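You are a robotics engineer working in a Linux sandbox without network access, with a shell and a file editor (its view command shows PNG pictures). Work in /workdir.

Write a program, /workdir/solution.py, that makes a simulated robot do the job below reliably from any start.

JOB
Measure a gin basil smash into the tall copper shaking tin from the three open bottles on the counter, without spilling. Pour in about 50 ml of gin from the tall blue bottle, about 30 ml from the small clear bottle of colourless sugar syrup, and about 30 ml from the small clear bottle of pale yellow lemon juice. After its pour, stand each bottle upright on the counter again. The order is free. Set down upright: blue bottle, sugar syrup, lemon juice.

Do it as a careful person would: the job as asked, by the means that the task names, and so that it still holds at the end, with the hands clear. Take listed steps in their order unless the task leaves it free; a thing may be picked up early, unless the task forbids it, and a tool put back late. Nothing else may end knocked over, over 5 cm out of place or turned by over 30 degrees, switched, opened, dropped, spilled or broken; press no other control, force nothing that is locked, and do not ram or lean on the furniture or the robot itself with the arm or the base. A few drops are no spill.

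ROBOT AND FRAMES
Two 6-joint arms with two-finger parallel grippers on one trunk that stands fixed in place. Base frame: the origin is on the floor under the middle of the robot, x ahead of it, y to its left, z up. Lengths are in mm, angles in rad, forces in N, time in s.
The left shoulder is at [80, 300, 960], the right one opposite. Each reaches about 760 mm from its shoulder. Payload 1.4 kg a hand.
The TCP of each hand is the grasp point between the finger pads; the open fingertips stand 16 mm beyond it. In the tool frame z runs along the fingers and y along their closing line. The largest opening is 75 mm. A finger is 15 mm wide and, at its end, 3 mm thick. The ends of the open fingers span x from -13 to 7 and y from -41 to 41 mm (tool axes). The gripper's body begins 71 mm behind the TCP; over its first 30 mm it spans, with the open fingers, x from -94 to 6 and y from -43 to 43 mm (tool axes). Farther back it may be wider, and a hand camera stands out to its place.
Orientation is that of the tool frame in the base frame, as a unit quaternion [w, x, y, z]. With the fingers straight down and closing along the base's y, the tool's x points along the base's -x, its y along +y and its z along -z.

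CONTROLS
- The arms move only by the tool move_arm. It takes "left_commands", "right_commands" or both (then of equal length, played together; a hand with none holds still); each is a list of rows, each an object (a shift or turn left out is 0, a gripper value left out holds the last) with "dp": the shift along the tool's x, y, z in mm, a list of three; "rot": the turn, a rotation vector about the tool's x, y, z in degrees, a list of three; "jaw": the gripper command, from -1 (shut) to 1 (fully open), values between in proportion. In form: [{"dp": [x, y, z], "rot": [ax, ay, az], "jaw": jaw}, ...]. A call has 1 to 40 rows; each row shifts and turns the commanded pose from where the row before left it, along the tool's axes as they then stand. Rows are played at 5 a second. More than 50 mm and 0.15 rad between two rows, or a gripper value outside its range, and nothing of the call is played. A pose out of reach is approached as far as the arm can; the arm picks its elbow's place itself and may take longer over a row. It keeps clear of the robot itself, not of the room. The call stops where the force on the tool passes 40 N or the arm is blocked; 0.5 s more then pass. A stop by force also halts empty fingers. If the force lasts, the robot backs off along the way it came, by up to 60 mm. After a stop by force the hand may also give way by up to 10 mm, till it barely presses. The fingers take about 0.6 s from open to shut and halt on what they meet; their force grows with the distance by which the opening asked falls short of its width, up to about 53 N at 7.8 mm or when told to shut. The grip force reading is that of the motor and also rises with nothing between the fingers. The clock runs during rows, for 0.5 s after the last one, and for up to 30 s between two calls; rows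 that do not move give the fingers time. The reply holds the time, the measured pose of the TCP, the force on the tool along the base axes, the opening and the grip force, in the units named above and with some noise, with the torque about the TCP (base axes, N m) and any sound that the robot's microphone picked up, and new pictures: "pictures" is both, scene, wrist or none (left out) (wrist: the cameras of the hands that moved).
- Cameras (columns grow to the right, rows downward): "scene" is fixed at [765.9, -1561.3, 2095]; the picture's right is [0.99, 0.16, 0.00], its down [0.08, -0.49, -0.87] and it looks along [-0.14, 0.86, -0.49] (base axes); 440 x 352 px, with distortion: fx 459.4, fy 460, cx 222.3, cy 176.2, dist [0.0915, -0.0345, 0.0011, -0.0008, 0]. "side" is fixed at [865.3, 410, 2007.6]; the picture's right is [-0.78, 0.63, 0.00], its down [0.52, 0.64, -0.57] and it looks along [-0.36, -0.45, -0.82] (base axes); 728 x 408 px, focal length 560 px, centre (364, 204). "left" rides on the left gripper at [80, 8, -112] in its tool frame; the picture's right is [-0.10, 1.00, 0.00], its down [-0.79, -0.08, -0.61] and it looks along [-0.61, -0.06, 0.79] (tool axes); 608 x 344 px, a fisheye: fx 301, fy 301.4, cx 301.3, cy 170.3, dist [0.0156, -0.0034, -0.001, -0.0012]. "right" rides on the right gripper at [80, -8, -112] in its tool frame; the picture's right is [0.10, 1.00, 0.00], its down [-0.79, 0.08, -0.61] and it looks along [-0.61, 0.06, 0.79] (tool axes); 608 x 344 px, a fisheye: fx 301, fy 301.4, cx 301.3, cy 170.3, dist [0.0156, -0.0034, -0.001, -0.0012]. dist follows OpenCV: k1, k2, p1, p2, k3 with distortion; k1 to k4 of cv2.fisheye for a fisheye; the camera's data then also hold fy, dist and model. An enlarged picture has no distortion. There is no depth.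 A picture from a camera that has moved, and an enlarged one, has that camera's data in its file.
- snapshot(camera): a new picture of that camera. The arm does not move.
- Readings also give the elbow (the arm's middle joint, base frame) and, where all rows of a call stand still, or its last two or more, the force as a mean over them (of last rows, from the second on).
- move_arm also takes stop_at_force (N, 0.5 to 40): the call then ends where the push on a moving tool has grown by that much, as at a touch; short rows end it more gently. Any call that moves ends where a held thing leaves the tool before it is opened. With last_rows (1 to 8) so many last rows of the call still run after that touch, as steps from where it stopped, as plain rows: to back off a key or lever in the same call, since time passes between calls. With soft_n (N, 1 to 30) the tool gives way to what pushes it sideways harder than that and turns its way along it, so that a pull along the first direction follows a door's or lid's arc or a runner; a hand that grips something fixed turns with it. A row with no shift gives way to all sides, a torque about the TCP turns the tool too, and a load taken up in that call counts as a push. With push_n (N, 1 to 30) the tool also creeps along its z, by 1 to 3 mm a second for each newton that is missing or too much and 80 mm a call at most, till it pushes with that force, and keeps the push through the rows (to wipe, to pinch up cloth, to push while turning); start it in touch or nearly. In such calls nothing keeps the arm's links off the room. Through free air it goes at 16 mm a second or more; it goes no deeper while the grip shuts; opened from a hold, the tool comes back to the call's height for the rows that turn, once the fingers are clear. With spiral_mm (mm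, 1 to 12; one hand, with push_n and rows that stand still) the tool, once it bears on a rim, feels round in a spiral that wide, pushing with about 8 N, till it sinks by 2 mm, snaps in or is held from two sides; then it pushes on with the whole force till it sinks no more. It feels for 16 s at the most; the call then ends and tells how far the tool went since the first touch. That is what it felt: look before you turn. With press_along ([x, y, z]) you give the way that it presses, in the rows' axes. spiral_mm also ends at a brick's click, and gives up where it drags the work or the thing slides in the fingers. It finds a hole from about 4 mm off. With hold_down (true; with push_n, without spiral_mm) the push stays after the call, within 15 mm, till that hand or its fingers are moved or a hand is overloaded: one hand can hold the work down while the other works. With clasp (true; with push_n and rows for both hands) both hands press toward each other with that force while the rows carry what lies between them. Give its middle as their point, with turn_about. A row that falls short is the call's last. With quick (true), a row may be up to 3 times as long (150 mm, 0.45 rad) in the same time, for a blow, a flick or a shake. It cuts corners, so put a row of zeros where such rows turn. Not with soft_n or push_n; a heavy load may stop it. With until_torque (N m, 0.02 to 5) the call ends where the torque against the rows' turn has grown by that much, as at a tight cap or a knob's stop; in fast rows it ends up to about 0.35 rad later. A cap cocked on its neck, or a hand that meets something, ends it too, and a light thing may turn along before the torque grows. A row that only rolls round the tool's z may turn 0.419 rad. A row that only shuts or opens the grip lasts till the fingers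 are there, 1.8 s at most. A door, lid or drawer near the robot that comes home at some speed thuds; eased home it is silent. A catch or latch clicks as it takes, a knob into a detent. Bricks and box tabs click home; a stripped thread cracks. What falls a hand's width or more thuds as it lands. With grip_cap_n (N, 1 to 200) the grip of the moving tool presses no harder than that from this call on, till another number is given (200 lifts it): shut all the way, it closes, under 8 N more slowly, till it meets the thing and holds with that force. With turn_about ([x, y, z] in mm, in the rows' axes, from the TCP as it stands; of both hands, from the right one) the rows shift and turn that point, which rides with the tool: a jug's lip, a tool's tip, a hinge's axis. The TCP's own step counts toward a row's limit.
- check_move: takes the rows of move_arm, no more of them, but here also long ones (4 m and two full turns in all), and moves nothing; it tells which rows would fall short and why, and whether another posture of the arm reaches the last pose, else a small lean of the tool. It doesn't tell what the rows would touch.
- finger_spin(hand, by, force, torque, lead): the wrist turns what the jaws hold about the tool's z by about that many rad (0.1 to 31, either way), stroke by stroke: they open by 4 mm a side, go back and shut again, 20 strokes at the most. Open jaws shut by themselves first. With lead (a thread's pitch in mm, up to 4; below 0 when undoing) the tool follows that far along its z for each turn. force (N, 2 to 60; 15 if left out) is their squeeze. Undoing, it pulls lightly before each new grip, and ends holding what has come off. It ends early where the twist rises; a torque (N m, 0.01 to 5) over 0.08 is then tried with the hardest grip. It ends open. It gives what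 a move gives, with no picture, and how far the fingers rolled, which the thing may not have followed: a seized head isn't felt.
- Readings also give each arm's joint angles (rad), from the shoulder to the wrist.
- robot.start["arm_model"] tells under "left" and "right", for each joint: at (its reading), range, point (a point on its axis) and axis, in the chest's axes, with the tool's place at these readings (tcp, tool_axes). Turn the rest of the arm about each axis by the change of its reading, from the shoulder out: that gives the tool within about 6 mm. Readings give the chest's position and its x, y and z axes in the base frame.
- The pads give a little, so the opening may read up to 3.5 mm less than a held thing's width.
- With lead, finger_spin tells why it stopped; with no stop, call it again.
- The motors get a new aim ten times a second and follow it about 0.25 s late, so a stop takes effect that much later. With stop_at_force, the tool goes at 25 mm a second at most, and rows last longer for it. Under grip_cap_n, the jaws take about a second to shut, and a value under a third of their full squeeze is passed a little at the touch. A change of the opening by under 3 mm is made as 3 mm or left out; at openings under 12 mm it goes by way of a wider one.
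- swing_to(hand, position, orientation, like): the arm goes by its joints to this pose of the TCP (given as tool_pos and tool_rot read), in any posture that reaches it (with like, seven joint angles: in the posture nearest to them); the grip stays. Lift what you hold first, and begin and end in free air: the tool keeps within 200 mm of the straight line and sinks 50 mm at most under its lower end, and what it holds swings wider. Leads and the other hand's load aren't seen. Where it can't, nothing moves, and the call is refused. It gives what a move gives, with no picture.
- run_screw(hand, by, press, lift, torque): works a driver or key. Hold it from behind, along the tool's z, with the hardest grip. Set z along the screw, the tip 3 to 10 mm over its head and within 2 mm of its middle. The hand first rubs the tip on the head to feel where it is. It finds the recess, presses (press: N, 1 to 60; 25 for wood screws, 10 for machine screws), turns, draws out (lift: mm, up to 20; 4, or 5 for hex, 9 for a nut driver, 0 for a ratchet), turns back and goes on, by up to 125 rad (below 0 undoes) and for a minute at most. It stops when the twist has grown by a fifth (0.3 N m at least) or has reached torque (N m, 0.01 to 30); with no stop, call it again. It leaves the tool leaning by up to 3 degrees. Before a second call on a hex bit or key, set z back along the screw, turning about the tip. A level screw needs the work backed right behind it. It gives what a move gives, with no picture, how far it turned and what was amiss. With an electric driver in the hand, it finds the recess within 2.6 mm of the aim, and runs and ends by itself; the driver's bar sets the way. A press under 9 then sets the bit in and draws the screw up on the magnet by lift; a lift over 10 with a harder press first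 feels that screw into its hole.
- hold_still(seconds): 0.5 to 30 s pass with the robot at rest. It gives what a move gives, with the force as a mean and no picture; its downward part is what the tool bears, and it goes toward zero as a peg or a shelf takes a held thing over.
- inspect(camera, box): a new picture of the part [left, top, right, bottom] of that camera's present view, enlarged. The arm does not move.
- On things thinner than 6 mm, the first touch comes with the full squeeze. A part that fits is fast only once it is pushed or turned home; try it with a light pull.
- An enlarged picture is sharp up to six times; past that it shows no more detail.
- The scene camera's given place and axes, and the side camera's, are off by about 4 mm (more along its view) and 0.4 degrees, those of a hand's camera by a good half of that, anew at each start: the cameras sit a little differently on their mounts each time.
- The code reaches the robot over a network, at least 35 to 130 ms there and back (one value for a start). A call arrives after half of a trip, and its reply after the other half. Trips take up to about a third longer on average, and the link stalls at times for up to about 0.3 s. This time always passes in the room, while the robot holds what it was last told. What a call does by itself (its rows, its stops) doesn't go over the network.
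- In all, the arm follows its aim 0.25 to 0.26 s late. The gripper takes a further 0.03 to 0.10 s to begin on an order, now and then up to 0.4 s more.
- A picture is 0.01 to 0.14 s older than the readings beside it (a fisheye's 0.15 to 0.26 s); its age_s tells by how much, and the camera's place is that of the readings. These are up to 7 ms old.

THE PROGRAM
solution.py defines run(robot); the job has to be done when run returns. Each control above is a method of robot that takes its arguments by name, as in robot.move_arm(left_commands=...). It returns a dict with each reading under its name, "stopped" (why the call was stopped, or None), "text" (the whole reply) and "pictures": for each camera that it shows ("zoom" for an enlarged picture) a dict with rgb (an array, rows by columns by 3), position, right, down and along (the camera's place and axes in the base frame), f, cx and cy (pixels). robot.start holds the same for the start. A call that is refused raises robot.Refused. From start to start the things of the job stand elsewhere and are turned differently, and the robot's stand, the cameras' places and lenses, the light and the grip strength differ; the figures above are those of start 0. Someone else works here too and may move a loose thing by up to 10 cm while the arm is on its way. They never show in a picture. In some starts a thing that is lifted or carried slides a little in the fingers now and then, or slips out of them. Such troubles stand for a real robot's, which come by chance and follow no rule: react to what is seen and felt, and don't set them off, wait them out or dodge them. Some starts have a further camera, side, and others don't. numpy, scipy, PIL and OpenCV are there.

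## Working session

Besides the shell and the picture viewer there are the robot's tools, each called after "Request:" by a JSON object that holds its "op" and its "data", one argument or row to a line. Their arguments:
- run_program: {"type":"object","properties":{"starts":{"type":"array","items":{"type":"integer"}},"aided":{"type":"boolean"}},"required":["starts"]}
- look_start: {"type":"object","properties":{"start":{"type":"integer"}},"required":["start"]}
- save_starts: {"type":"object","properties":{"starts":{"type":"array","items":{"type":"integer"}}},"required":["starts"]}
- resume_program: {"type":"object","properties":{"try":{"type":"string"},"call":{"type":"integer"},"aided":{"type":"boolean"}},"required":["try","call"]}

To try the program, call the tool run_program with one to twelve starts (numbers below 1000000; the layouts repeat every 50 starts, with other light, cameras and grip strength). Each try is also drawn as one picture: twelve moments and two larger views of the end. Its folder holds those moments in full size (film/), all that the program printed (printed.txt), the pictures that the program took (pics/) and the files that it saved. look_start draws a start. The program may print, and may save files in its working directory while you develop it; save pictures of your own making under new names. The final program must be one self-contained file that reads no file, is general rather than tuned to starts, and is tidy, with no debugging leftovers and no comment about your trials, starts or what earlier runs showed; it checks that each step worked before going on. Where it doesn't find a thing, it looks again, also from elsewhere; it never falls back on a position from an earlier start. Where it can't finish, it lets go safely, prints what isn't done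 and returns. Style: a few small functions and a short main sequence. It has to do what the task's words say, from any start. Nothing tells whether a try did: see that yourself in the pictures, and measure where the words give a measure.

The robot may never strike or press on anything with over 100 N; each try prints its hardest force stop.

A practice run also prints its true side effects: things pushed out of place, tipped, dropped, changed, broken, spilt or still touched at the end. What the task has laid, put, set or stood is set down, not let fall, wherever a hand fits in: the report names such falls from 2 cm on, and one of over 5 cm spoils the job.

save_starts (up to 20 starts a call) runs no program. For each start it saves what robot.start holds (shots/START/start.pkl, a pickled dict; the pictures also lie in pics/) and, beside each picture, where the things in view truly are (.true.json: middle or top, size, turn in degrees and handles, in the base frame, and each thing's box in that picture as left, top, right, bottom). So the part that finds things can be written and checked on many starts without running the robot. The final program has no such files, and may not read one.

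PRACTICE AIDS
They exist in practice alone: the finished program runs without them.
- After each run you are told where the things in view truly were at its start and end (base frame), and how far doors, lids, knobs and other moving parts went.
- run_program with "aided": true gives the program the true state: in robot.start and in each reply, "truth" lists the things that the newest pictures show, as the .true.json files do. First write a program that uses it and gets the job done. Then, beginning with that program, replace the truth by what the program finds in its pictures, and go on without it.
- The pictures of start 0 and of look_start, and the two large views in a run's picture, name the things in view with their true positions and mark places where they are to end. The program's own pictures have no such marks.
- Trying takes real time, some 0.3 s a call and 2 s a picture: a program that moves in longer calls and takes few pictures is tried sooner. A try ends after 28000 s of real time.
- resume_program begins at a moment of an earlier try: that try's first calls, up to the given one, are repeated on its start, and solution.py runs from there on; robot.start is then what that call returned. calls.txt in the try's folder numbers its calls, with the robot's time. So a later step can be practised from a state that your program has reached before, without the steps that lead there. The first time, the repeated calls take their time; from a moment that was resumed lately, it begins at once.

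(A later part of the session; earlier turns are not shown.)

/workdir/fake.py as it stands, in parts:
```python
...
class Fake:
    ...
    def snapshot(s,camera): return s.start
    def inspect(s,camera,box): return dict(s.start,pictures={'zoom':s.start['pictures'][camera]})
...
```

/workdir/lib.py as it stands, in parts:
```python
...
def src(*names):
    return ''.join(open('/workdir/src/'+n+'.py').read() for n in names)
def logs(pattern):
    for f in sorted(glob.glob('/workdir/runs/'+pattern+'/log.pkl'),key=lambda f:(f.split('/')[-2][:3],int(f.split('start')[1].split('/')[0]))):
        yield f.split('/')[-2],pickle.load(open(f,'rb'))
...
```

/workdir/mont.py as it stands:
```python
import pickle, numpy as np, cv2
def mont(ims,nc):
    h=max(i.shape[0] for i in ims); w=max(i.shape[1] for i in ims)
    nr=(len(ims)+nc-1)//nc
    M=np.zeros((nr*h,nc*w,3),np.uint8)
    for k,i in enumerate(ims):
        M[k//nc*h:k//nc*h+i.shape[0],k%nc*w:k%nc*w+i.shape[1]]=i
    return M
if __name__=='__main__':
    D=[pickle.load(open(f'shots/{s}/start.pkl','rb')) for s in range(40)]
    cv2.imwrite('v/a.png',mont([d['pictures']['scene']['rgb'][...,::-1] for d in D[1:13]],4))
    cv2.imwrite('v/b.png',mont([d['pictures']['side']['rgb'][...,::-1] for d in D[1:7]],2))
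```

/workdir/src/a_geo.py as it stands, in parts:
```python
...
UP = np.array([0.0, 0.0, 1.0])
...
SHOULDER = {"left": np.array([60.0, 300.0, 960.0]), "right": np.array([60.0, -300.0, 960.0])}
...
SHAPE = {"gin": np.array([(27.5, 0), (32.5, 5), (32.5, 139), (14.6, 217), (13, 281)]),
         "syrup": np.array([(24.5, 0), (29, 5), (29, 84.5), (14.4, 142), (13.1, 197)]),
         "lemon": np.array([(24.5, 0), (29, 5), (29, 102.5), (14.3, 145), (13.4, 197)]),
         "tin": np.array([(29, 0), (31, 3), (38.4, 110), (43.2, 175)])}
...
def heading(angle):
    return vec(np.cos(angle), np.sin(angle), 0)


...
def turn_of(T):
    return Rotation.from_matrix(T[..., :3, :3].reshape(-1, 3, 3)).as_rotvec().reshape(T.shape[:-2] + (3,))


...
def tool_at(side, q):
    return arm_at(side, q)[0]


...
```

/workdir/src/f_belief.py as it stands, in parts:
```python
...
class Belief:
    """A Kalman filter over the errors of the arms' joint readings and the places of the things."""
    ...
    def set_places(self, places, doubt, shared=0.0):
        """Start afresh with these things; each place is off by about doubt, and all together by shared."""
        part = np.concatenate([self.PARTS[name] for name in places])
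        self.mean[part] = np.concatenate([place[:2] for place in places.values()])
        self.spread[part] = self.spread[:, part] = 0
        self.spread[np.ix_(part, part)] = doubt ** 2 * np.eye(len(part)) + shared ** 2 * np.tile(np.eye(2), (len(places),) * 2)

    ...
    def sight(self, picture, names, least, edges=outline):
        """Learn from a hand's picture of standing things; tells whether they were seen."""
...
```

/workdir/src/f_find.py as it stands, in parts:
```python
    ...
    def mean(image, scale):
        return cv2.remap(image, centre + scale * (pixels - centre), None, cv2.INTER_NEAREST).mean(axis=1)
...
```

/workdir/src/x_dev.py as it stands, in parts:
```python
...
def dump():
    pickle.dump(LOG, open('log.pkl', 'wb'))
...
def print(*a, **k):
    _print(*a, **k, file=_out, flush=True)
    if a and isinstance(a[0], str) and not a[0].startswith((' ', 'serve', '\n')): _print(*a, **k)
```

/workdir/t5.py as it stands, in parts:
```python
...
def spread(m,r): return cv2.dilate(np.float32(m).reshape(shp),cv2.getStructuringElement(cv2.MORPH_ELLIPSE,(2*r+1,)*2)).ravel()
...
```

```bash
cd /workdir && grep -v '^   aligned\|^  find\|gain\|sight\|^   tin' runs/040_start24/dev.txt | cut -c1-260 | head -70
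```

```text
  errors {'gin': array([-4.3,  1.6]), 'syrup': array([-5.2, -2.7]), 'lemon': array([-1.2,  2.1]), 'tin': array([-2.1, -0.8])} [ 0.6 -0.3 -0.1  1.9 -0.1  4.2 -0.6  0.9  0.9  6.9 -1.6  0. ]
serve gin right 18 57 t 26.3 yaw 0.79
  look gin right [-14.3   6.3] err [-18.6   7.9] [-0.9  1.4  1.1  6.7 -1.7 -0.3]
  look gin right [-3.5  1.5] err [-22.1   9.4] [-1.1  1.5  1.   6.7 -1.8 -0.5]
  gap 64.6
  lip [-12.8   9.6 220. ] -90.0 tin err [-1.4 -2.9]
   note 83.7 stopped in row 19 (right hand): the arm was blocked; the commanded pose is now the measured one
Trouble: stopped in row 19 (right hand): the arm was blocked; the commanded pose is now the measured one
 cpu 41.172458433
 put gin [0. 0.] yaw 0.82
  look gin right [8.1 1.9] err [-26.    1.3] [-1.1  1.5  1.2  6.7 -1.8 -0.6]
  errors {'gin': array([-5.9, -1.5]), 'syrup': array([-10.4,  -1.9]), 'lemon': array([-4.5, -2.3]), 'tin': array([-6.3, -4.4])} [ 0.4  0.   0.   1.8  0.1  4.1 -1.1  1.4  1.3  6.7 -1.8 -0.5]
serve gin right 18 57 t 126.7 yaw 0.79
  look gin right [-10.8   7.8] err [-16.8   6.3] [-1.2  1.4  1.3  6.8 -1.8 -0.6]
  look gin right [-4.6  0.7] err [-21.4   7. ] [-1.3  1.4  1.2  6.8 -1.8 -0.6]
  gap 64.6
  lip [-12.8   9.6 220. ] -90.0 tin err [-5.7 -5.4]
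   note 181.9 stopped in row 20 (right hand): the arm was blocked; the commanded pose is now the measured one
Trouble: stopped in row 20 (right hand): the arm was blocked; the commanded pose is now the measured one
 cpu 80.901113769
 put gin [0. 0.] yaw 0.82
  look gin right [7.4 0. ] err [-24.9  -1. ] [-1.2  1.4  1.3  6.8 -1.8 -0.6]
  errors {'gin': array([-7.4, -4.5]), 'syrup': array([-12.3,  -3.5]), 'lemon': array([-4.5, -4.5]), 'tin': array([-8.4, -8.2])} [ 0.2  0.1  0.   1.7  0.2  4.  -1.1  1.4  1.4  6.7 -1.7 -0.5]
serve gin right 18 57 t 224.5 yaw 0.78
  look gin right [-12.    5.3] err [-19.4   0.8] [-1.2  1.4  1.4  6.8 -1.7 -0.6]
  look gin right [-2.6  4.3] err [-22.    5.1] [-1.3  1.3  1.4  6.8 -1.8 -0.6]
  gap 64.4
  lip [-12.8   9.6 220. ] -90.0 tin err [-8.3 -9. ]
   note 280.4 stopped in row 20 (right hand): the arm was blocked; the commanded pose is now the measured one
Trouble: stopped in row 20 (right hand): the arm was blocked; the commanded pose is now the measured one
 cpu 125.174677965
 put gin [-34.   -3.1] yaw 0.85
  look gin right [11.4  4.8] err [-19.6   4.8] [-1.3  1.2  1.6  6.7 -1.8 -0.6]
  errors {'gin': array([-6.7, -2.9]), 'syrup': array([-10.1,  -4.5]), 'lemon': array([-3.2, -3.1]), 'tin': array([-5.9, -4.8])} [ 0.2  0.1 -0.1  1.9  0.2  4.  -1.2  1.2  1.6  6.7 -1.8 -0.6]
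serve gin right 18 57 t 321.9 yaw 0.81
  look gin right [-11.4   7.5] err [-18.1   4.6] [-1.3  1.2  1.6  6.7 -1.9 -0.6]
  look gin right [-4.7  1. ] err [-22.8   5.6] [-1.3  1.2  1.5  6.7 -1.9 -0.7]
  gap 64.1
  lip [-12.8   9.6 220. ] -90.0 tin err [-5.6 -5.3]
   note 375.3 stopped in row 20 (right hand): the arm was blocked; the commanded pose is now the measured one
Trouble: stopped in row 20 (right hand): the arm was blocked; the commanded pose is now the measured one
 cpu 166.673385102
 put gin [0. 0.] yaw 0.84
  look gin right [13.3  6.9] err [-19.5   3.4] [-1.3  1.1  1.7  6.6 -1.9 -0.6]
  errors {'gin': array([-7. , -3.2]), 'syrup': array([-10.4,  -4.2]), 'lemon': array([-5.4, -3.7]), 'tin': array([-6.5, -7.1])} [ 0.2  0.2 -0.1  1.9  0.2  4.  -1.3  1.1  1.7  6.6 -1.8 -0.6]
serve gin left 18 57 t 407.0 yaw -0.08
  look gin left [2.5 1.2] err [-4.5 -2. ] [ 0.1  0.2 -0.2  1.9  0.1  3.9]
  look gin left [-0.9  0.7] err [-5.4 -1.4] [ 0.1  0.2 -0.2  1.9  0.1  3.8]
  gap 59.8
  lip [-15.2  -5.1 220. ] 90.0 tin err [-6.5 -7.2]
  level 84.4 score 2.73/0.73 seen 1 [-0.7  1.4 56.5] [0.1 0.6 0. ] [5.1, 6.3]
  level 73.6 score 3.02/0.71 seen 1 [-0.9  1.6 56.6] [0.1 0.8 0. ] [4.8, 6.0]
  TIP gin vol 209.5 over 0.23 offset -1.50 got 29.9
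  level 64.4 score 2.33/0.72 seen 1 [-1.2  1.5 56.7] [0.1 1.1 0. ] [5.1, 5.4]
  TIP gin vol 179.6 over -0.51 offset -1.54 got 25.5
 put gin [-35.6 -84.6] yaw -0.54
  look gin left [ 2.4 -4.8] err [-1.6 -3.8] [ 0.1  0.1 -0.1  1.9  0.1  3.8]
serve syrup right 19 56 t 418.5 yaw 0.34
  look syrup right [-21.1   1.6] err [-31.4  -2.6] [-1.3  1.1  1.8  6.6 -1.9 -0.6]
  look syrup right [0.8 1.9] err [-30.6  -0.7] [-1.3  1.1  1.8  6.6 -1.9 -0.6]
  gap 53.6
  lip [  7.  -14.4 257. ] 90.0 tin err [-6.5 -7.2]
  level 50.2 score 4.88/1.26 seen 1 [ 6.4  0.8 58.2] [0.1 0.2 0. ] [8.9, 3.3]
   note 587.8 stopped in row 25 (right hand): the force on the tool passed its limit at 40 N (the readings are from after the stop); the commanded pose is now the measured one
Trouble: stopped in row 25 (right hand): the force on the tool passed its limit at 40 N (the readings are from after the stop); the commanded pose is now the measured one
 cpu 238.708709066
 put syrup [0. 0.] yaw 0.37
  look syrup right [-2.1 -3. ] err [-32.7  -3.6] [-1.3  1.   1.9  6.5 -1.9 -0.7]
  errors {'gin': array([-10.1,  -1.3]), 'syrup': array([-11.3,  -3.4]), 'lemon': array([-7.4, -3.9]), 'tin': array([-8.8, -6.4])} [ 0.1  0.1 -0.1  1.9  0.1  3.7 -1.3  1.   1.9  6.5 -1.9 -0.6]
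serve lemon left 19 56 t 620.6 yaw -0.16
```

View /workdir/runs/040_start23/film.png

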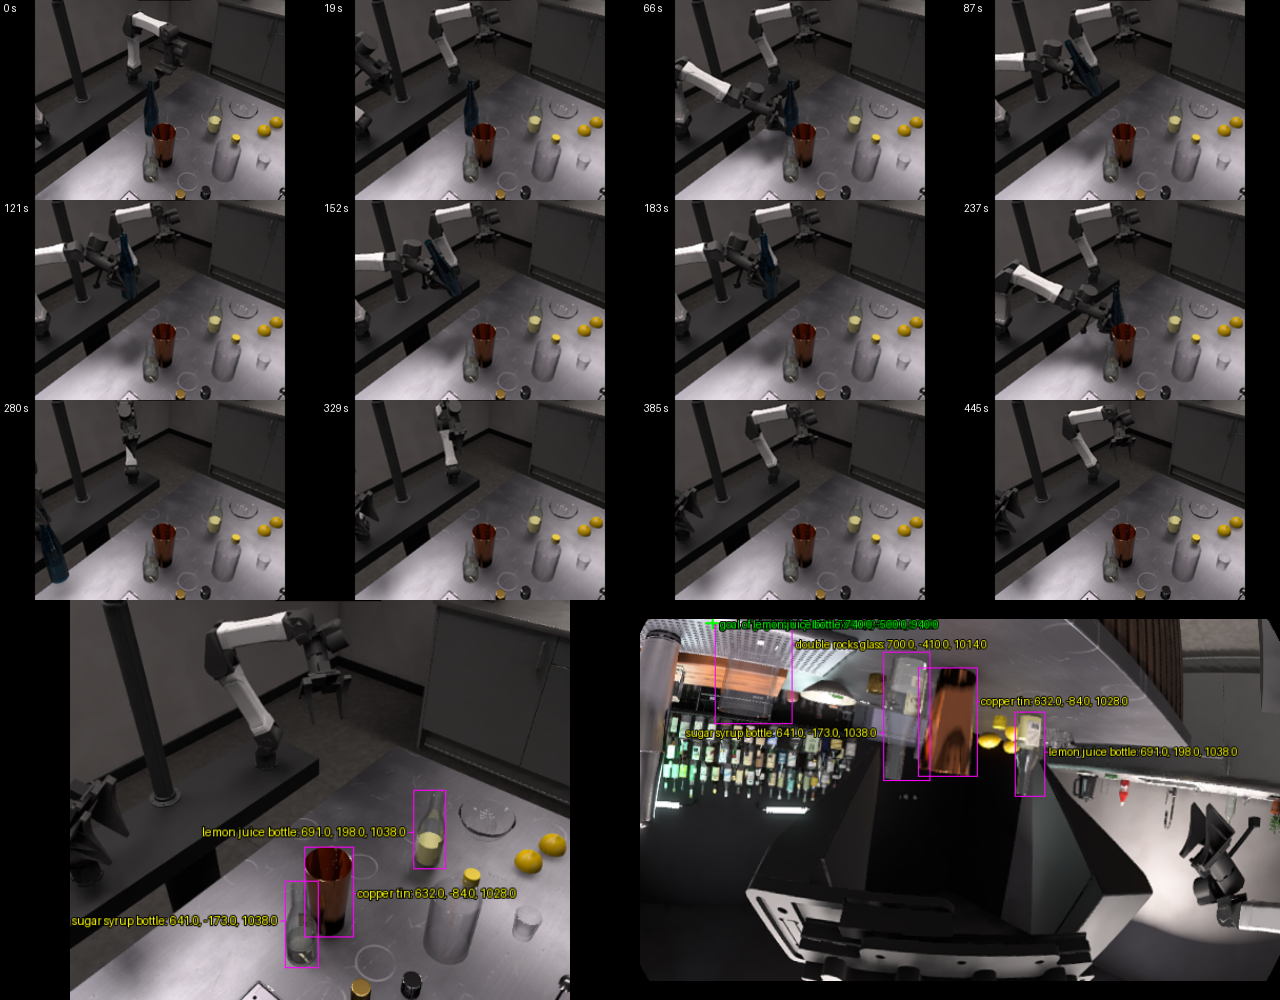

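```bash
cd /workdir && ls runs/040_start23/film; sed -n 111,130p runs/040_start23/calls.txt; head -c 600 runs/040_start23/printed.txt; ls runs/040_start23/pics | tail -5
```

```text
00_0s.png
01_19s.png
02_66s.png
03_87s.png
04_121s.png
05_152s.png
06_183s.png
07_237s.png
08_280s.png
09_329s.png
10_385s.png
11_445s.png
111 262.3 s move_arm
112 266.3 s move_arm
113 267.9 s hold_still
114 268.6 s swing_to
115 275.5 s move_arm
116 277.3 s move_arm
117 280.4 s move_arm
118 281.5 s hold_still
119 281.5 s snapshot
120 284.1 s move_arm
121 285.2 s hold_still
122 285.3 s snapshot
123 287.1 s move_arm
124 288.4 s move_arm
125 291.5 s move_arm
126 292.6 s hold_still
127 292.7 s snapshot
128 295.3 s move_arm
129 296.4 s hold_still
130 296.4 s snapshot

  level 97.6 score 2.13/0.67 seen 1 [-2.2 -1.3 58.5] [0.4 0.6 0. ] [4.3, 5.4]

  level 98.4 score 1.95/0.68 seen 1 [-2.5 -1.3 58.5] [0.4 1.  0. ] [4.2, 5.8]

  level 96.0 score 3.40/1.37 seen 1 [-2.7 -1.3 61.1] [0.3 0.7 0. ] [3.5, 4.8]

  level 90.6 score 6.03/0.95 seen 1 [-2.9 -1.3 60.9] [0.3 0.6 0. ] [3.7, 4.5]

  level 83.8 score 5.86/0.73 seen 1 [-3.1 -1.3 63.4] [0.2 0.5 0. ] [3.7, 5.0]

  level 81.6 score 6.21/0.67 seen 1 [-3.3 -1.2 63.8] [0.1 0.5 0. ] [3.1, 4.9]

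  level 81.0 score 6.50/0.90 seen 1 [-3.2 -1.5 70.8] [0.1 0.7 0. ] [3.5, 5.4]
Trouble: stopped in row 17 (right hand): the he270_right.png
272_zoom.json
272_zoom.png
273_zoom.json
273_zoom.png
```

```bash
cd /workdir && cp solution.py sol_dev.py && cat > solution.py <<'EOF'
def run(robot):
    r = robot.start
    print(r['text'][:1500])
    for i in range(2):
        r = robot.hold_still(seconds=1)
        print(r['t'], r['right_finger_gap'], r['right_grasp_force'], r['right_tool_pos'], r['right_contact_force'])
        for c in ('right', 'scene'):
            s = robot.snapshot(camera=c)
            print([t for t in s.get('truth', []) if 'gin' in t['name']])
    robot.inspect(camera='scene', box=[100, 80, 330, 260])
EOF
```

```text
(no output)
```

Request:
{"op": "resume_program", "data": {
  "try": "040_start23",
  "call": 112,
  "aided": true
}}

```text
start 23: the program ran to its end; ended at 270 s after 7 calls; force stops 0; side effects: gin f8 is still touched; picture: runs/041_start23/film.png
truly, at the start (base frame, mm): gin bottle middle [487.0, 4.0, 1080.0], turned -120.0 degrees; copper tin middle [632.0, -84.0, 1028.0], turned -6.0 degrees; mixing counter top [740.0, -500.0, 940.0], turned -90.0 degrees; sugar syrup bottle middle [641.0, -173.0, 1038.0], turned 176.0 degrees; lemon juice bottle middle [691.0, 198.0, 1038.0], turned 117.0 degrees; lemon juicer middle [740.0, 380.0, 973.0], turned -90.0 degrees
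truly, at the end (base frame, mm): gin bottle middle [434.0, 2.0, 1081.0], turned -132.0 degrees; copper tin middle [632.0, -84.0, 1028.0], turned -6.0 degrees; mixing counter top [740.0, -500.0, 940.0], turned -90.0 degrees; sugar syrup bottle middle [641.0, -173.0, 1038.0], turned 176.0 degrees; lemon juice bottle middle [691.0, 198.0, 1038.0], turned 117.0 degrees; sugar syrup bottle cap middle [780.0, -170.0, 958.0], turned -90.0 degrees; mixing glass middle [840.0, 25.0, 1014.0], turned -90.0 degrees
t: 266.3
left_tool_pos: [286.2, 360.5, 1106.8]
left_tool_rot: [0.419, 0.264, 0.859, -0.127]
left_contact_force: [-0.9, -0.1, 0.2]
left_moment: [0.07, 0.01, 0.04]
left_finger_gap: 74.9
left_grasp_force: 0.0
left_joint angles: [-0.702, -0.347, 0.0, 1.726, 1.429, 0.71, -1.143]
left_elbow: [7.0, 255.2, 1207.8]
right_tool_pos: [431.9, 3.3, 1190.7]
right_tool_rot: [0.598, -0.15, 0.77, 0.162]
right_contact_force: [-0.8, -3.4, 0.3]
right_moment: [0.09, -0.11, 0.08]
right_finger_gap: 25.9
right_grasp_force: 53.1
right_joint angles: [0.778, -0.009, 0.0, 1.557, 0.269, 1.885, 0.148]
right_elbow: [72.0, -287.9, 1224.1]
right joints allow a turn about the tool's z of: [1.92, -2.094]
chest position: [0.1, 0.2, 960.1]
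chest axes: [[1.0, 0.0, 0.0], [0.0, 1.0, 0.0], [0.0, 0.0, 1.0]]
stopped in row 17 (right hand): the held thing left the tool; the commanded pose is now the measured one
267.9 25.9 52.2 [432.3, 2.9, 1190.3] [0.3, -0.6, 0.2]
[{'name': 'gin bottle', 'centre': [434.0, 2.0, 1081.0], 'size': [65.0, 65.0, 281.0], 'yaw': -132.0, 'tilt': 2, 'foot_top_z': [940.0, 1223.0]}]
[{'name': 'gin bottle', 'centre': [434.0, 2.0, 1081.0], 'size': [65.0, 65.0, 281.0], 'yaw': -132.0, 'tilt': 2, 'foot_top_z': [940.0, 1223.0]}]
269.6 25.9 52.7 [432.3, 2.9, 1190.3] [-0.4, 0.2, 1.1]
[{'name': 'gin bottle', 'centre': [434.0, 2.0, 1081.0], 'size': [65.0, 65.0, 281.0], 'yaw': -132.0, 'tilt': 2, 'foot_top_z': [940.0, 1223.0]}]
[{'name': 'gin bottle', 'centre': [434.0, 2.0, 1081.0], 'size': [65.0, 65.0, 281.0], 'yaw': -132.0, 'tilt': 2, 'foot_top_z': [940.0, 1223.0]}]
```

```bash
cd /workdir && cp sol_dev.py solution.py && cat > t21.py <<'EOF'
from lib import *
exec(src('a_geo','b_plan'))
for n,L in logs(sys.argv[1]):
    o={}
    for e in L:
        if e['tag']=='level':
            d=[np.array(t['centre'])-(t['tool']@e['grip']@[0,0,SHAPE[e['name']][-1,1]/2,1])[:3] for t in e['truths'] if 'centre' in t]
            if d: o.setdefault((e['side'],e['name']),[]).append(np.mean(d,axis=0))
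        if e['tag']=='near':
            o.setdefault((e['pic']['side'],'pick'),[]).append(np.array(e['true'][e['name']]['centre'][:2]+[940])-e['found']); o[(e['pic']['side'],'dq')]=[np.degrees(e['dq'])]
        if e['tag']=='tip': o.setdefault(('','tin'),[]).append(np.array(e['true']['tin']['centre'][:2])-e['tin'])
    print(n[9:],' '.join('%s%s %s'%(k[0][:1].upper(),k[1][:3],np.median(v,axis=0).round(1 if k[1]=='dq' else 0).astype(float if k[1]=='dq' else int)) for k,v in sorted(o.items())).replace('  ',' ').replace('  ',' ').replace('[ ','['))
EOF
python3 t21.py '039*'; python3 t21.py '040*'
```

```text
1 tin [-3 -1] Ldq [1.1 0.6 -0.1 1.7 1.3 -2.1] Lgin [0 1 -4] Llem [-1 2 -1] Lpic [4 0 0] Rdq [-0.4 -0.5 0.3 -1.7 -0.8 0.4] Rpic [-15 -5 0] Rsyr [-18 -3 -3]
2 tin [1 3] Ldq [-1. 0.1 0.2 -1. -2.3 2.2] Lgin [-4 -5 -3] Llem [-2 -1 -1] Lpic [0 1 0] Lsyr [-4 0 -1]
3 tin [3 -3] Ldq [1.3 0.9 0.2 2.5 1.6 -1.3] Lgin [4 1 -5] Llem [3 -5 0] Lpic [7 0 0] Rdq [0.7 -0.4 0.2 -0.8 0.9 -1.9] Rpic [-4 -2 0] Rsyr [-7 6 -4]
4 tin [-10 2] Ldq [-0.4 -0. -0.1 -3.8 1.2 2.1] Llem [-19 1 1] Lpic [-17 5 0] Rdq [-0.7 0.5 -0.1 0.4 0.2 -0.8] Rgin [-10 3 -7] Rpic [-5 6 0] Rsyr [-10 3 -5]
6 tin [8 1] Ldq [0.5 0.1 0.4 2.2 0.8 -0.2] Lgin [4 -3 -5] Lpic [6 -1 0] Rdq [-0.1 0.6 0.1 3.7 1.4 0.3] Rlem [15 5 -2] Rpic [16 5 0] Rsyr [13 5 -2]
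7 tin [-2 -1] Ldq [0.3 -0.3 0.3 -1.8 1. -0.6] Lgin [-11 -3 -6] Llem [-9 -1 -1] Lpic [-11 0 0] Rdq [-0.6 0.3 -0.1 1.4 -0.1 0.4] Rgin [10 5 -73] Rpic [0 -2 0] Rsyr [-2 0 -2]
8 tin [5 -4] Ldq [0.5 0.6 0.2 1.6 0.9 0.7] Llem [4 -5 -2] Lpic [8 -4 0] Rdq [0.1 -0. 0.2 0.4 -0.1 1.2] Rgin [0 -1 -6] Rpic [-2 -4 0] Rsyr [-3 -1 -3]
10 tin [-11 6] Ldq [0.3 0. -0.7 -3.2 2.1 3.4] Lgin [-19 1 -4] Lpic [-23 5 0] Rdq [-1.1 0.2 -0.7 -1.3 -1.3 -0.2] Rgin [-13 6 -3] Rpic [-12 3 0]
11 tin [-2 -1] Rdq [0.6 0.2 0.1 -0.9 1.5 -1.1] Rgin [-4 5 -3] Rlem [-5 2 0] Rpic [-4 1 0] Rsyr [-6 2 0]
12 tin [12 -2] Ldq [0.6 0.4 -0. 1.9 0.9 1.1] Llem [10 -1 -2] Lpic [12 -2 0] Lsyr [9 0 -2] Rdq [-0.8 0.2 0.3 3.6 -0.6 0.4] Rgin [9 3 -6] Rpic [9 -2 0]
13 tin [-16 0] Ldq [0.1 -0.5 -0.4 -4.7 0.3 0. ] Llem [-19 -1 0] Lpic [-19 1 0] Rdq [0.5 0.7 -0.9 -1.2 2. 4.1] Rgin [-16 0 -5] Rpic [-13 0 0] Rsyr [-15 -1 -3]
14 tin [4 3] Ldq [0.8 0.3 -0.5 0.8 1.8 -0.8] Lgin [-4 1 -6] Llem [-4 -1 -3] Lpic [-4 2 0] Rdq [-0.6 0.2 -0.1 1.2 -0.6 4.6] Rpic [6 1 0] Rsyr [4 2 -1]
10 tin [-11 5] Ldq [0. -0. -0.3 -3.9 1.9 2.7] Lgin [-19 2 -3] Llem [-21 6 -1] Lpic [-19 6 0] Rdq [-1. 0.4 -0.6 -1.8 -1.2 -0.2] Rgin [-14 5 -3] Rpic [-6 6 0] Rsyr [-10 6 -3]
13 tin [-17 -2] Ldq [0.2 -0.3 -0.4 -5. 0.3 0.2] Llem [-20 -3 0] Lpic [-21 1 0] Rdq [0.4 0.3 -0.2 -1.8 1.8 4.1] Rgin [-19 0 -5] Rpic [-12 -1 0] Rsyr [-16 -2 -2]
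15 tin [4 8] Ldq [-0.3 -0.1 0.1 -1.8 1.6 -3.9] Lgin [-7 3 -2] Llem [-4 6 0] Lpic [-4 6 0] Rdq [-0.4 0.3 -0. 0.8 -0.1 -1.4] Rpic [9 3 0] Rsyr [6 6 0]
16 tin [8 2] Ldq [0.7 0.4 0.3 1.5 2.8 -1.4] Llem [4 3 -2] Lpic [5 6 0] Rdq [-0.6 0.3 0.3 1.4 -0.7 -0.5] Rgin [2 3 -4] Rpic [5 2 0] Rsyr [6 5 0]
17 tin [-2 2] Ldq [-0.8 0. -0. -2.1 -1.4 4.1] Llem [-9 0 -2] Lpic [-12 2 0] Rdq [0.4 0.4 0.1 0.2 1.9 3.3] Rgin [3 -4 -2] Rpic [5 0 0] Rsyr [3 2 -1]
18 tin [9 3] Ldq [0.1 0.7 0. 3.4 1. 1. ] Llem [9 -2 -3] Lpic [13 -1 0] Rdq [-0.2 -0.2 0.3 1.5 -0.1 2.4] Rgin [3 1 -3] Rpic [4 1 0] Rsyr [3 0 -1]
19 tin [3 -7] Ldq [0.2 -0.1 -0.6 1.6 -1.5 0.9] Llem [4 -9 -1] Lpic [6 -8 0] Lsyr [2 -9 -1] Rdq [0.3 0.1 -0.5 -0.8 -1.7 -0.2] Rgin [-5 -3 -5] Rpic [-10 -10 0]
20 tin [-4 -3] Ldq [1. 0.6 -0.1 2.4 1.1 -0.6] Llem [3 -3 -4] Lpic [7 -5 0] Rdq [-0.4 0. 0.2 1.2 1.2 0.7] Rgin [-2 2 -5] Rpic [-1 3 0] Rsyr [2 3 -2]
21 
22 tin [2 -1] Ldq [0.7 0.8 0.1 2.1 0.6 -0.4] Lgin [4 -3 -4] Llem [5 -5 -1] Lpic [9 -3 0] Rdq [-0.1 -0.4 -0. -0.1 -1.5 -2.8] Rpic [0 -3 0] Rsyr [0 0 -1]
23 tin [6 2] Rdq [0.1 -0. 0.1 1.3 1.1 -1. ] Rgin [3 3 -4] Rpic [4 -2 0]
24 tin [9 7] Ldq [-0.2 0.4 -0.4 2. -0. 3.5] Lgin [6 -4 -4] Llem [6 -1 -1] Lpic [6 0 0] Lsyr [6 0 -1] Rdq [-1.3 1.1 1.8 6.6 -1.9 -0.6] Rpic [22 -6 0] Rsyr [26 4 -2]
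```

```bash
cd /workdir && cat > t22.py <<'EOF'
from lib import *
exec(src('a_geo','b_plan'))
rows=[]
for n,L in list(logs('039*'))+list(logs('040*')):
    o={}
    for e in L:
        if e['tag']=='level':
            for t,p in zip(e['truths'],e['pictures']):
                if 'centre' not in t or slid_ok(e) if False else 'centre' not in t: continue
                d=np.array(t['centre'])-(t['tool']@e['grip']@[0,0,SHAPE[e['name']][-1,1]/2,1])[:3]
                if abs(d[2])>12: continue
                R=tool_at(e['side'],p['angles']); out=heading(p['angles'][0]); B=np.array([out,np.cross(UP,out),UP])
                m=t['tool'][:3,3]-R[:3,3]; rot=turn_of(t['tool']@inv(R))
                o.setdefault((e['side'],'gin' if e['name']=='gin' else 'small'),[]).append(np.r_[B@(m+d),B@m,np.degrees(B@rot)])
    for k,v in sorted(o.items()):
        v=np.median(v,axis=0); rows.append(v); print(n[4:],*k,'true-read',v[:3].round(),'model-read',v[3:6].round(),'rot',v[6:])
rows=np.array(rows); np.set_printoptions(precision=2)
print(rows.std(0)); print(np.corrcoef(rows.T))
EOF
python3 t22.py
```

```text
start1 left gin true-read [ -0.   5. -14.] model-read [  1.   4. -10.] rot [-2.   1.2  0.2]
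start1 left small true-read [ -2.   5. -11.] model-read [ -1.   4. -10.] rot [-2.1  3.3  0.2]
start1 right small true-read [-12.  12.   4.] model-read [ 1. -0.  7.] rot [ 0.5 -2.2  0.3]
start2 left gin true-read [ 2. -5. -3.] model-read [3. 1. 1.] rot [ 2.6 -2.   0.5]
start2 left small true-read [-2. -3.  1.] model-read [-0.  0.  2.] rot [2.5 0.5 0.7]
start3 left gin true-read [  2.   9. -22.] model-read [  0.   4. -16.] rot [-1.7  2.5 -0.1]
start3 left small true-read [  3.  -0. -16.] model-read [ -1.   5. -16.] rot [-1.5  4.1  0. ]
start3 right small true-read [ 1. 11.  1.] model-read [-1.  1.  5.] rot [-1.8 -0.1  0.2]
start4 left small true-read [-14.  -2.  16.] model-read [ 5. -5. 15.] rot [ 1.5 -5.  -2. ]
start4 right gin true-read [ -1.   5. -10.] model-read [ 1. -6. -3.] rot [-0.9  1.  -0.7]
start4 right small true-read [-2.  3. -8.] model-read [ 0. -6. -3.] rot [-0.7  1.1 -0.7]
start6 left gin true-read [  2.   2. -16.] model-read [ -4.   2. -11.] rot [-0.3  2.7 -0.1]
start6 right small true-read [  8.  -9. -20.] model-read [ -5.  -3. -18.] rot [ 0.2  4.  -1.4]
start7 left gin true-read [ -7. -10.   2.] model-read [-1. -0.  8.] rot [-0.7 -1.5 -0.4]
start7 left small true-read [-9. -2.  6.] model-read [ 0. -1.  7.] rot [-0.7 -1.6 -0.5]
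start7 right small true-read [-2. -4. -9.] model-read [-0. -4. -7.] rot [ 0.4  1.9 -0.6]
start8 left small true-read [  3.  -4. -13.] model-read [ -0.   2. -11.] rot [ 0.4  2.  -0.5]
start8 right gin true-read [-3.  0. -8.] model-read [-2.  1. -2.] rot [ 0.9  1.1 -0. ]
start8 right small true-read [-4.  2. -6.] model-read [-0.  2. -3.] rot [ 1. -0. -0.]
start10 left gin true-read [ -5. -16.  13.] model-read [ 6. -1. 17.] rot [ 2.5 -2.2 -2.3]
start10 right gin true-read [ 3. 10.  6.] model-read [ 4. -4.  8.] rot [ 0.  -1.8  0.2]
start11 right gin true-read [ 2.  7. -2.] model-read [1. 0. 2.] rot [-1.  -1.1 -0.8]
start11 right small true-read [-1.  3.  1.] model-read [4. 0. 1.] rot [-1.3 -1.2 -0.7]
start12 left small true-read [  6.   5. -10.] model-read [-2.  3. -8.] rot [ 0.8  2.2 -0.5]
start12 right gin true-read [  5.  -8. -23.] model-read [ -4.  -4. -17.] rot [ 0.5  4.3 -0.2]
start13 left small true-read [-13.  -5.  23.] model-read [ 6.  0. 23.] rot [-0.1 -5.6 -0.2]
start13 right gin true-read [-2. 15.  4.] model-read [ 3. -1.  9.] rot [ 2.4 -3.5 -2.1]
start13 right small true-read [-5. 14.  6.] model-read [4. 1. 7.] rot [ 3.  -3.4 -2.3]
start14 left gin true-read [-5.  0. -7.] model-read [-1.  1. -1.] rot [-0.8  0.7 -1. ]
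start14 left small true-read [-1. -2. -5.] model-read [ 2.  1. -2.] rot [-0.8  0.3 -0.9]
start14 right small true-read [ 1.  2. -6.] model-read [-3.  0. -5.] rot [ 4.1  3.6 -0.9]
start10 left gin true-read [ -4. -18.  12.] model-read [ 8. -2. 16.] rot [ 1.9 -2.7 -2.4]
start10 left small true-read [-16.   3.  16.] model-read [ 5. -3. 17.] rot [ 1.8 -5.5 -2.4]
start10 right gin true-read [ 4. 11.  5.] model-read [ 5. -4.  8.] rot [ 0.1 -1.9  0.3]
start10 right small true-read [5. 8. 6.] model-read [ 5. -4.  8.] rot [ 0.1 -2.   0.2]
start13 left small true-read [-11.  -6.  23.] model-read [ 8.  0. 23.] rot [ 0.  -5.8 -0.2]
start13 right gin true-read [-4. 18.  4.] model-read [2. 1. 9.] rot [ 2.9 -3.8 -2.2]
start13 right small true-read [-5. 14.  5.] model-read [4. 1. 7.] rot [ 3.1 -3.8 -2.2]
start15 left gin true-read [ -8. -10.   4.] model-read [-1. -8.  6.] rot [-3.5  0.1 -1.1]
start15 left small true-read [-0. -5.  5.] model-read [ 7. -8.  5.] rot [-3.6 -3.7 -1.1]
start15 right small true-read [ 6.  3. -5.] model-read [ 1. -3. -5.] rot [-1.2  0.4  0. ]
start16 left small true-read [ -1.   0. -12.] model-read [-4. -3. -9.] rot [-1.8  2.8 -1.8]
start16 right gin true-read [  2.  -3. -12.] model-read [-1. -2. -9.] rot [-0.3  2.2  0.2]
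start16 right small true-read [ 4.  2. -9.] model-read [-1. -3. -9.] rot [-0.3  1.7  0.2]
start17 left small true-read [-3. -1.  5.] model-read [6. 1. 7.] rot [ 3.7 -4.3 -0.3]
start17 right gin true-read [-1. -5. -6.] model-read [ 0.  0. -4.] rot [ 2.3 -0.9 -2.1]
start17 right small true-read [ 5.  2. -6.] model-read [ 2. -0. -5.] rot [ 2.3  2.4 -2.1]
start18 left small true-read [  7.  -3. -20.] model-read [ -3.  -1. -17.] rot [ 0.7  3.7 -1. ]
start18 right gin true-read [-1. -2. -9.] model-read [-4.  0. -6.] rot [ 1.9  2.7 -0.4]
start18 right small true-read [-1.  1. -7.] model-read [-4.  1. -6.] rot [ 2.1  2.8 -0.5]
start19 left small true-read [ 3. -2. -2.] model-read [-0.  5. -1.] rot [1.1 0.5 1.4]
start19 right gin true-read [-8.  5.  3.] model-read [-2.  5.  8.] rot [ 0.1 -1.6  1.8]
start20 left small true-read [  2.   2. -16.] model-read [ -1.   4. -12.] rot [-0.7  3.2  0. ]
start20 right gin true-read [ -3.  -4. -11.] model-read [-3. -6. -6.] rot [ 0.1  1.3 -1.8]
start20 right small true-read [ 2. -2. -9.] model-read [ 0. -6. -7.] rot [ 0.3  1.8 -1.7]
start22 left gin true-read [  4.   3. -17.] model-read [ -0.   3. -13.] rot [-0.6  3.1  0.2]
start22 left small true-read [  5.  -2. -15.] model-read [  0.   3. -13.] rot [-0.5  3.1  0.2]
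start22 right small true-read [-3.  1.  3.] model-read [-2.  2.  4.] rot [-2.  -1.9  2. ]
start23 right gin true-read [ 1. -2. -8.] model-read [-4. -2. -4.] rot [-0.8  1.6 -0.8]
start24 left gin true-read [  7.   3. -11.] model-read [-1.  3. -7.] rot [ 3.2 -0.  -0.7]
start24 left small true-read [ 6.  1. -8.] model-read [-0.  1. -7.] rot [ 2.9  0.3 -0.7]
start24 right small true-read [ 23.  -3. -48.] model-read [ -4.  -5. -46.] rot [-0.2  9.2  0.6]
[ 6.15  6.9  11.74  3.21  3.24 11.39  1.73  2.92  1.01]
[[ 1.    0.03 -0.78 -0.41  0.01 -0.79 -0.04  0.72  0.25]
 [ 0.03  1.    0.03  0.05  0.23  0.05  0.08 -0.16  0.07]
 [-0.78  0.03  1.    0.73 -0.08  0.99  0.19 -0.93 -0.22]
 [-0.41  0.05  0.73  1.   -0.12  0.71  0.19 -0.79 -0.29]
 [ 0.01  0.23 -0.08 -0.12  1.   -0.08  0.18  0.07  0.35]
 [-0.79  0.05  0.99  0.71 -0.08  1.    0.19 -0.93 -0.23]
 [-0.04  0.08  0.19  0.19  0.18  0.19  1.   -0.23 -0.35]
 [ 0.72 -0.16 -0.93 -0.79  0.07 -0.93 -0.23  1.    0.25]
 [ 0.25  0.07 -0.22 -0.29  0.35 -0.23 -0.35  0.25  1.  ]]
```

```bash
cd /workdir && cat > t23.py <<'EOF'
from lib import *
from multiprocessing import Pool
import io,contextlib
cv2.setNumThreads(1)
exec(src('a_geo','b_plan','d_cam','e_fit','f_belief'))
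def tp(e): return {k:np.array(t['centre'][:2]+[940.]) for k,t in e['true'].items()}
def job(a):
    n,f=a; L=pickle.load(open(f,'rb')); R=[]
    for side in SHOULDER:
        near=[e for e in L if e['tag'] in('near','stand') and e['pic']['side']==side][:9]
        if not near: continue
        b=Belief(); part=b.PARTS[side]; b.mean[part]=near[-1]['dq']*[1,1,1,.8,1,1]
        b.spread[part,part]=np.radians([1,1.5,1.5,2.5,1.5,1.5])**2
        S=[e for e in L if e['tag']=='survey'][0]; sc=[]
        with contextlib.redirect_stdout(io.StringIO()):
            for p in S['pictures']:
                if p['side']==side and len(S['true'])==4:
                    b.set_places(tp(S),.5); b.sight(p,list(SHAPE),.18); sc.append(b.last)
            for e in near:
                b.set_places({e['name']:tp(e)[e['name']]},.5)
                b.sight(e['pic'],[e['name']],.28,close_outline if e['tag']=='near' else outline); sc.append(b.last)
        res=[]
        for e in L:
            if e['tag']=='level' and e['side']==side:
                for t,p in zip(e['truths'],e['pictures']):
                    if 'centre' in t:
                        d=np.array(t['centre'])-(tool_at(side,p['angles']+b[side])@e['grip']@[0,0,SHAPE[e['name']][-1,1]/2,1])[:3]
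                        out=heading(p['angles'][0]); res.append(np.array([out,np.cross(UP,out),UP])@d)
        res=np.median(res,axis=0) if res else np.zeros(3)*np.nan
        print(n[4:],side,np.degrees(b[side]),'sd',np.degrees(np.sqrt(np.diag(b.spread)[part]))*10,'old',np.degrees(near[-1]['dq']),'res',res,'|x|',np.array(sc)[:,1].round(1),flush=True)
        R.append((n,side,b[side].copy(),res))
    return R
if __name__=='__main__':
    F=[(f.split('/')[-2],f) for f in sorted(glob.glob('/workdir/runs/040*/log.pkl')+glob.glob('/workdir/runs/039*/log.pkl')) if not f.endswith(('039_start10/log.pkl','039_start13/log.pkl'))]
    R=sum(Pool(2).map(job,F,1),[]); pickle.dump(R,open('t23.pkl','wb'))
    Q=np.degrees([r[2] for r in R]); np.set_printoptions(precision=2); print(Q.mean(0),Q.std(0)); print(np.corrcoef(Q.T))
EOF
time python3 t23.py 2>&1 | sed 's/  */ /g'
```

```text
start1 left [ 1.1 1.1 -0.9 2.4 1.4 -1.9] sd [2.1 2.7 4.4 5.3 3.6 2.5] old [ 1.1 0.6 -0. 1.7 1.3 -2.1] res [-2.9 1.4 -4.3] |x| [1.6 1.8 1.1 0.9 1.4 2.5 2.4 2.1]
start11 right [ 0.9 -0.5 0.8 -1. 1.9 -0.8] sd [2. 2.3 4.1 5.5 3.7 2.4] old [ 0.7 0.2 0. -0.8 1.6 -1. ] res [-1.9 1.6 0.6] |x| [0.8 1.1 0.9 1.5 1.4 2.7 1.5 1.9 1.3 1.5 1.2]
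start1 right [-0.9 -2.3 2.1 -2.1 -1.1 0.1] sd [2.9 3.9 5.1 5.7 4. 3. ] old [-0.4 -0.2 0. -1.7 -0.8 0.4] res [-5.1 15.6 -3.2] |x| [1.4 2.9 2.6 2. 1.4]
start12 left [ 0.6 2.2 -2.5 2.5 0.6 1.2] sd [1.7 2.6 4.8 5.5 3.3 2.5] old [0.6 0.4 0. 1.9 0.9 1.1] res [-0.5 1.8 -5.3] |x| [0.9 2.5 2.9 2.1 1.8 3.2 2.5 2.5]
start14 left [ 1.1 -0.8 1.1 0. 2. -0.7] sd [1.7 2.2 3.5 4.5 3.1 2.1] old [ 0.8 0.3 -0.4 0.8 1.9 -0.7] res [ 0.6 -3.2 -2.9] |x| [0.9 1.4 3.5 2.3 2.2 1.5 1.6 2.9 3.1 3.2 3.1]
start12 right [-1.6 1.3 -0.3 3.1 -0.8 0.3] sd [2.9 4.6 6. 6.7 3.9 3.3] old [-0.9 0.1 0.4 3.6 -0.6 0.5] res [ 3. 1.7 -5.5] |x| [0.9 2.5 2.2 2.1 2.2]
start14 right [-0.6 1.1 -1.2 1.6 -0.6 4.6] sd [2.5 3.6 5.4 6.1 3.7 3.1] old [-0.6 0.2 -0.1 1.2 -0.6 4.6] res [ 0.1 2. -1.3] |x| [0.8 1.6 2.5 1.4 1.6]
start2 left [-1.1 -0.1 0.3 -0.8 -2.5 2.2] sd [1.6 2.2 3.6 4.2 2.8 2.1] old [-1. 0.1 0.2 -1.1 -2.3 2.2] res [-0.9 -2.8 -1. ] |x| [1.5 1.4 1. 1.3 1.5 1.9 1.2 1.6 1.7 1.5 1.6]
start3 left [ 1.7 1.8 -0.7 2.5 2.2 -0.8] sd [2.1 2.5 3.9 5. 3.6 2.3] old [ 1.3 0.9 0.1 2.5 1.6 -1.3] res [-2.1 1.6 -4.4] |x| [1.2 3.1 1.8 1.6 1.7 1. 0.7 1.3 3.2 2. 2.7]
start4 left [ 0.3 -3.3 4.5 -5.2 2.1 2.5] sd [1.5 2.3 4.4 5.4 3.2 2.6] old [-0.5 -0.1 -0.1 -3.8 1.1 2.1] res [-5.7 0.1 9.4] |x| [1.9 3.2 4.1 3.9 2.9 1.5 2.5 1.6 1.8 1.6 1.1]
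start3 right [ 0.7 -1.2 1.3 -1.4 1.1 -1.7] sd [2.1 2.7 4.2 5.1 3.6 2.5] old [ 0.7 -0.3 0.1 -0.8 1. -1.9] res [ 5.1 9.4 -3.2] |x| [1.7 1.6 2.4 1.6 0.9 1.4 1.4 1.6]
start6 left [ 0.7 1.1 -0.5 2. 0.8 -0.2] sd [1.9 2.7 4.4 5.1 3.1 2.4] old [ 0.6 0.2 0.4 2.2 0.9 -0.2] res [-0. -1.4 -4.7] |x| [1.2 1.5 1.4 2.4 1. 2.3 2.3 1.6]
start4 right [-0.1 -0.1 0.6 0.1 0.2 -0.7] sd [1.7 2.2 4.3 5.7 3.4 2.3] old [-0.6 0.5 -0.1 0.4 0.2 -0.8] res [ 0.2 5.7 -4.5] |x| [0.7 1.1 3. 1.9 2.1 2.3 1.8 2.4 1.4 1. 1.6]
start6 right [-0.3 2.5 -1.5 3.8 1.4 0.2] sd [1.9 2.3 3.6 4.6 3.2 2.2] old [-0.1 0.6 0.1 3.7 1.4 0.3] res [ 4.1 -3.2 -0.3] |x| [1. 3.8 2.7 1.7 1.2 3.1 3.7 4.4 4.3 3.2 3.2]
start7 left [ 0.1 -1.7 2. -2.5 1.2 -0.7] sd [1.8 2.3 3.6 4.5 3.1 2.2] old [ 0.3 -0.3 0.2 -1.8 1. -0.6] res [-1.9 -7.3 -1.8] |x| [1.2 1.5 2.5 1.9 1.9 3.8 3. 1.4 3.1 2.5 1.5]
start8 left [ 0.1 1.8 -1.2 1.9 0.6 0.6] sd [2.4 3.9 5.8 6.2 3.6 3.7] old [0.5 0.5 0.2 1.6 0.9 0.6] res [-1.3 -2.9 -3.4] |x| [0.7 1.8 2. 2.2 1.7]
start7 right [-0.7 0.3 -0.2 1.7 -0.3 0.4] sd [2.1 2.8 4.3 5.1 3.3 2.5] old [-0.6 0.4 -0.1 1.4 -0. 0.5] res [-1.1 0.5 -2.3] |x| [1. 1.4 1. 1.5 1.8 0.9 1.1 0.8]
start8 right [-0.3 -0.8 1.6 -0.5 -0.1 1.4] sd [2.1 2.6 4.4 5.7 3.6 2.5] old [ 0.1 0. 0.2 0.4 -0.1 1.2] res [ 0. 1.7 -1.3] |x| [0.9 0.9 1.9 1.1 2.7 1.6 2.1 1.7]
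start10 left [ 0.1 -2.3 2.9 -4.7 2.1 2.8] sd [1.7 2.8 4.9 5.2 3.2 2.6] old [ 0. 0. -0.4 -3.8 1.9 2.7] res [-10.1 5.1 5.9] |x| [1.6 2. 3.1 3.7 2.9 4.8 3.3 3.3]
start13 left [ 0.1 -4.2 3.2 -5.3 1. 0.4] sd [2.9 3.8 5.2 5.6 4.2 3.1] old [ 0.2 -0.2 -0.5 -5. 0.3 0.1] res [-0.5 -4.2 1. ] |x| [2.3 3.2 3.8 2.9 1.8]
start10 right [-0.3 -0.7 0.5 -1.8 -1.4 -0.3] sd [1.8 2.3 3.6 4.5 3.2 2.2] old [-1. 0.4 -0.6 -1.8 -1.2 -0.2] res [ 3.3 7.7 -2.1] |x| [0.8 1.4 1.1 1.9 0.8 1. 1.5 1.8 1.2 1. 1.3]
start13 right [ 0.7 -1.8 1. -0.8 2. 4.1] sd [2.1 2.6 3.4 4. 3.2 2.2] old [ 0.4 0.3 -0.2 -1.8 1.8 4.1] res [ 2. 12.5 -3.2] |x| [2. 2.7 2.9 2.8 2.3 4.1 3.4 3.2 3.2 1.7 3.1]
start16 left [ 1.3 0.9 -0.3 1.4 2.9 -1.1] sd [2.3 3.4 5.3 5.7 3.7 3. ] old [ 0.6 0.4 0.3 1.4 2.8 -1.4] res [-0.1 -0.9 -2.6] |x| [1.3 1.5 1.9 1.1 1.1]
start15 left [ 0.2 -1.4 1.8 -2.6 1.6 -4. ] sd [2.2 2.7 4.1 5.4 3.7 2.5] old [-0.3 -0. 0.1 -1.8 1.6 -3.9] res [-1.7 -4.2 0.1] |x| [1.1 1.4 2.2 1.7 0.6 0.9 1.2 0.9]
start15 right [-0.2 1.3 -0.7 0.7 -0.5 -1.5] sd [3.4 4.6 5.7 5.9 4.2 3.3] old [-0.3 0.3 -0. 0.8 -0.1 -1.3] res [1.2 4.1 1.5] |x| [0.7 1.8 3. 1.2 3. ]
start16 right [-0.8 1.2 -0.2 1. -0.9 -0.5] sd [2.8 3.4 4.3 5.2 3.8 2.5] old [-0.5 0.3 0.3 1.4 -0.7 -0.5] res [-0.2 3.9 -0.1] |x| [0.9 2. 2. 1.7 1.6 2.8 2.1 3. ]
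start17 left [-0.8 -1.6 2.2 -3. -1.5 3.7] sd [2.1 3.4 6. 6.2 3.5 3. ] old [-0.8 0. -0. -2.2 -1.4 4. ] res [-2. -1.6 1. ] |x| [1.5 2.4 4.2 2.9 2.7]
start18 left [ 0.3 2.4 -1.5 3.6 1. 0.6] sd [2.2 3.2 4.1 4.8 3.1 2.5] old [0.1 0.6 0.2 3.4 1. 1. ] res [ 1.6 -3.8 -2. ] |x| [1.3 1.8 1.2 3.8 2.7 3.6 1.1 3.3]
start17 right [ 0.4 0.9 -0.6 0.6 2.1 3.2] sd [2. 2.7 4.6 5.6 3.4 2.5] old [0.4 0.4 0.2 0.1 1.9 3.3] res [-3.1 -4. -2.1] |x| [1. 1.6 2.1 2. 1.3 2.5 1.6 1.8]
start18 right [-0.2 0.5 -0.3 1.3 -0.1 2.4] sd [1.9 2.7 4.8 6. 3.5 2.5] old [-0.2 -0.1 0.2 1.5 -0.1 2.4] res [-0.5 -0.7 -2.8] |x| [1.3 1.4 1.1 0.8 1. 2.4 1.6 2.2]
start20 left [ 0.8 1.5 -1.3 2.9 1.2 -0.4] sd [2.1 3.5 6. 6.3 3.6 3. ] old [ 1. 0.6 0. 2.3 1.1 -0.7] res [ 0.3 -0.1 -5. ] |x| [1. 2.4 2.1 2.1 1.8]
start19 left [-0.6 1.2 -2.3 2.2 -1.5 0.8] sd [1.7 2.3 4. 4.8 3.1 2.1] old [ 0.1 -0.1 -0.6 1.6 -1.5 0.9] res [ 0.4 -2.1 -3.1] |x| [1. 2.1 0.9 1.3 2.6 1.5 2.9 2.2 2. 1.6 1.2]
start20 right [-0. 0.6 -0.1 1.2 1.5 1.3] sd [2.6 3.1 4.5 5.8 4. 2.7] old [-0.4 0.1 0.2 1.2 1.3 0.8] res [-0.5 0.6 -2.3] |x| [0.8 1.2 1.2 1.5 0.6 1.7 1.7 1.7]
start19 right [-0.4 -1.4 1.5 -1.5 -1.8 0.1] sd [1.9 2.7 4.7 5.7 3.3 2.5] old [ 0.2 0.2 -0.5 -0.8 -1.7 -0.2] res [-2.4 4.2 -0.2] |x| [1.2 1.9 2.7 3. 2.6 3.1 2.9 2.3]
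start23 right [-0.2 0.3 -0.1 1.1 1. -1.3] sd [2.2 3.1 4.9 6. 3.7 2.8] old [ 0.1 -0. 0.1 1.3 1.1 -1. ] res [ 3. 1.9 -3.2] |x| [1. 2. 1.7 1.5 1.8 0.5 1.5]
start22 left [ 0.9 2.2 -1.4 2.6 0.8 -0.1] sd [2.3 2.9 4.3 5.5 3.7 2.6] old [ 0.7 0.7 0.2 2. 0.6 -0.4] res [-1.7 -1.8 -2.7] |x| [0.9 2.1 2.1 1.7 1.5 2.2 3. 1.8]
start22 right [-0.4 -0.6 0.3 -0.4 -1.7 -3.1] sd [2.5 3.6 5.5 6.2 3.8 3.2] old [-0.1 -0.4 -0. -0.1 -1.5 -2.9] res [ 0. 1.6 -0.8] |x| [0.7 1.9 1.9 0.9 2.2]
start24 left [ 0.3 1.4 -1.3 2.2 -0.3 3.2] sd [1.9 2.3 3.8 4.8 3.3 2.3] old [-0.1 0.5 -0.4 2. 0. 3.6] res [ 0.7 -3.4 -1.3] |x| [1. 2.1 1.1 1. 2.2 1.7 2. 2.8 3. 1.7 2.3]
start24 right [-3.1 1.4 1.6 6.1 -2.6 -1.7] sd [1.8 2.3 4. 5.3 3.5 2.4] old [-1.3 1.2 1.6 6.7 -1.8 -0.6] res [23.5 13.9 -3.2] |x| [1. 2. 3.7 3.5 2.7 1.7 3.7 3. 2.8 3.9 3.7]
[-0.01 0.11 0.26 0.38 0.39 0.37] [0.86 1.62 1.54 2.51 1.43 1.9 ]
[[ 1. 0.03 -0.16 -0.13 0.79 -0.09]
 [ 0.03 1. -0.91 0.92 -0.06 -0.09]
 [-0.16 -0.91 1. -0.81 0.05 0.01]
 [-0.13 0.92 -0.81 1. -0.13 -0.14]
 [ 0.79 -0.06 0.05 -0.13 1. -0.03]
 [-0.09 -0.09 0.01 -0.14 -0.03 1. ]]
real	5m26.079s
user	10m0.533s
sys	0m26.190s
```

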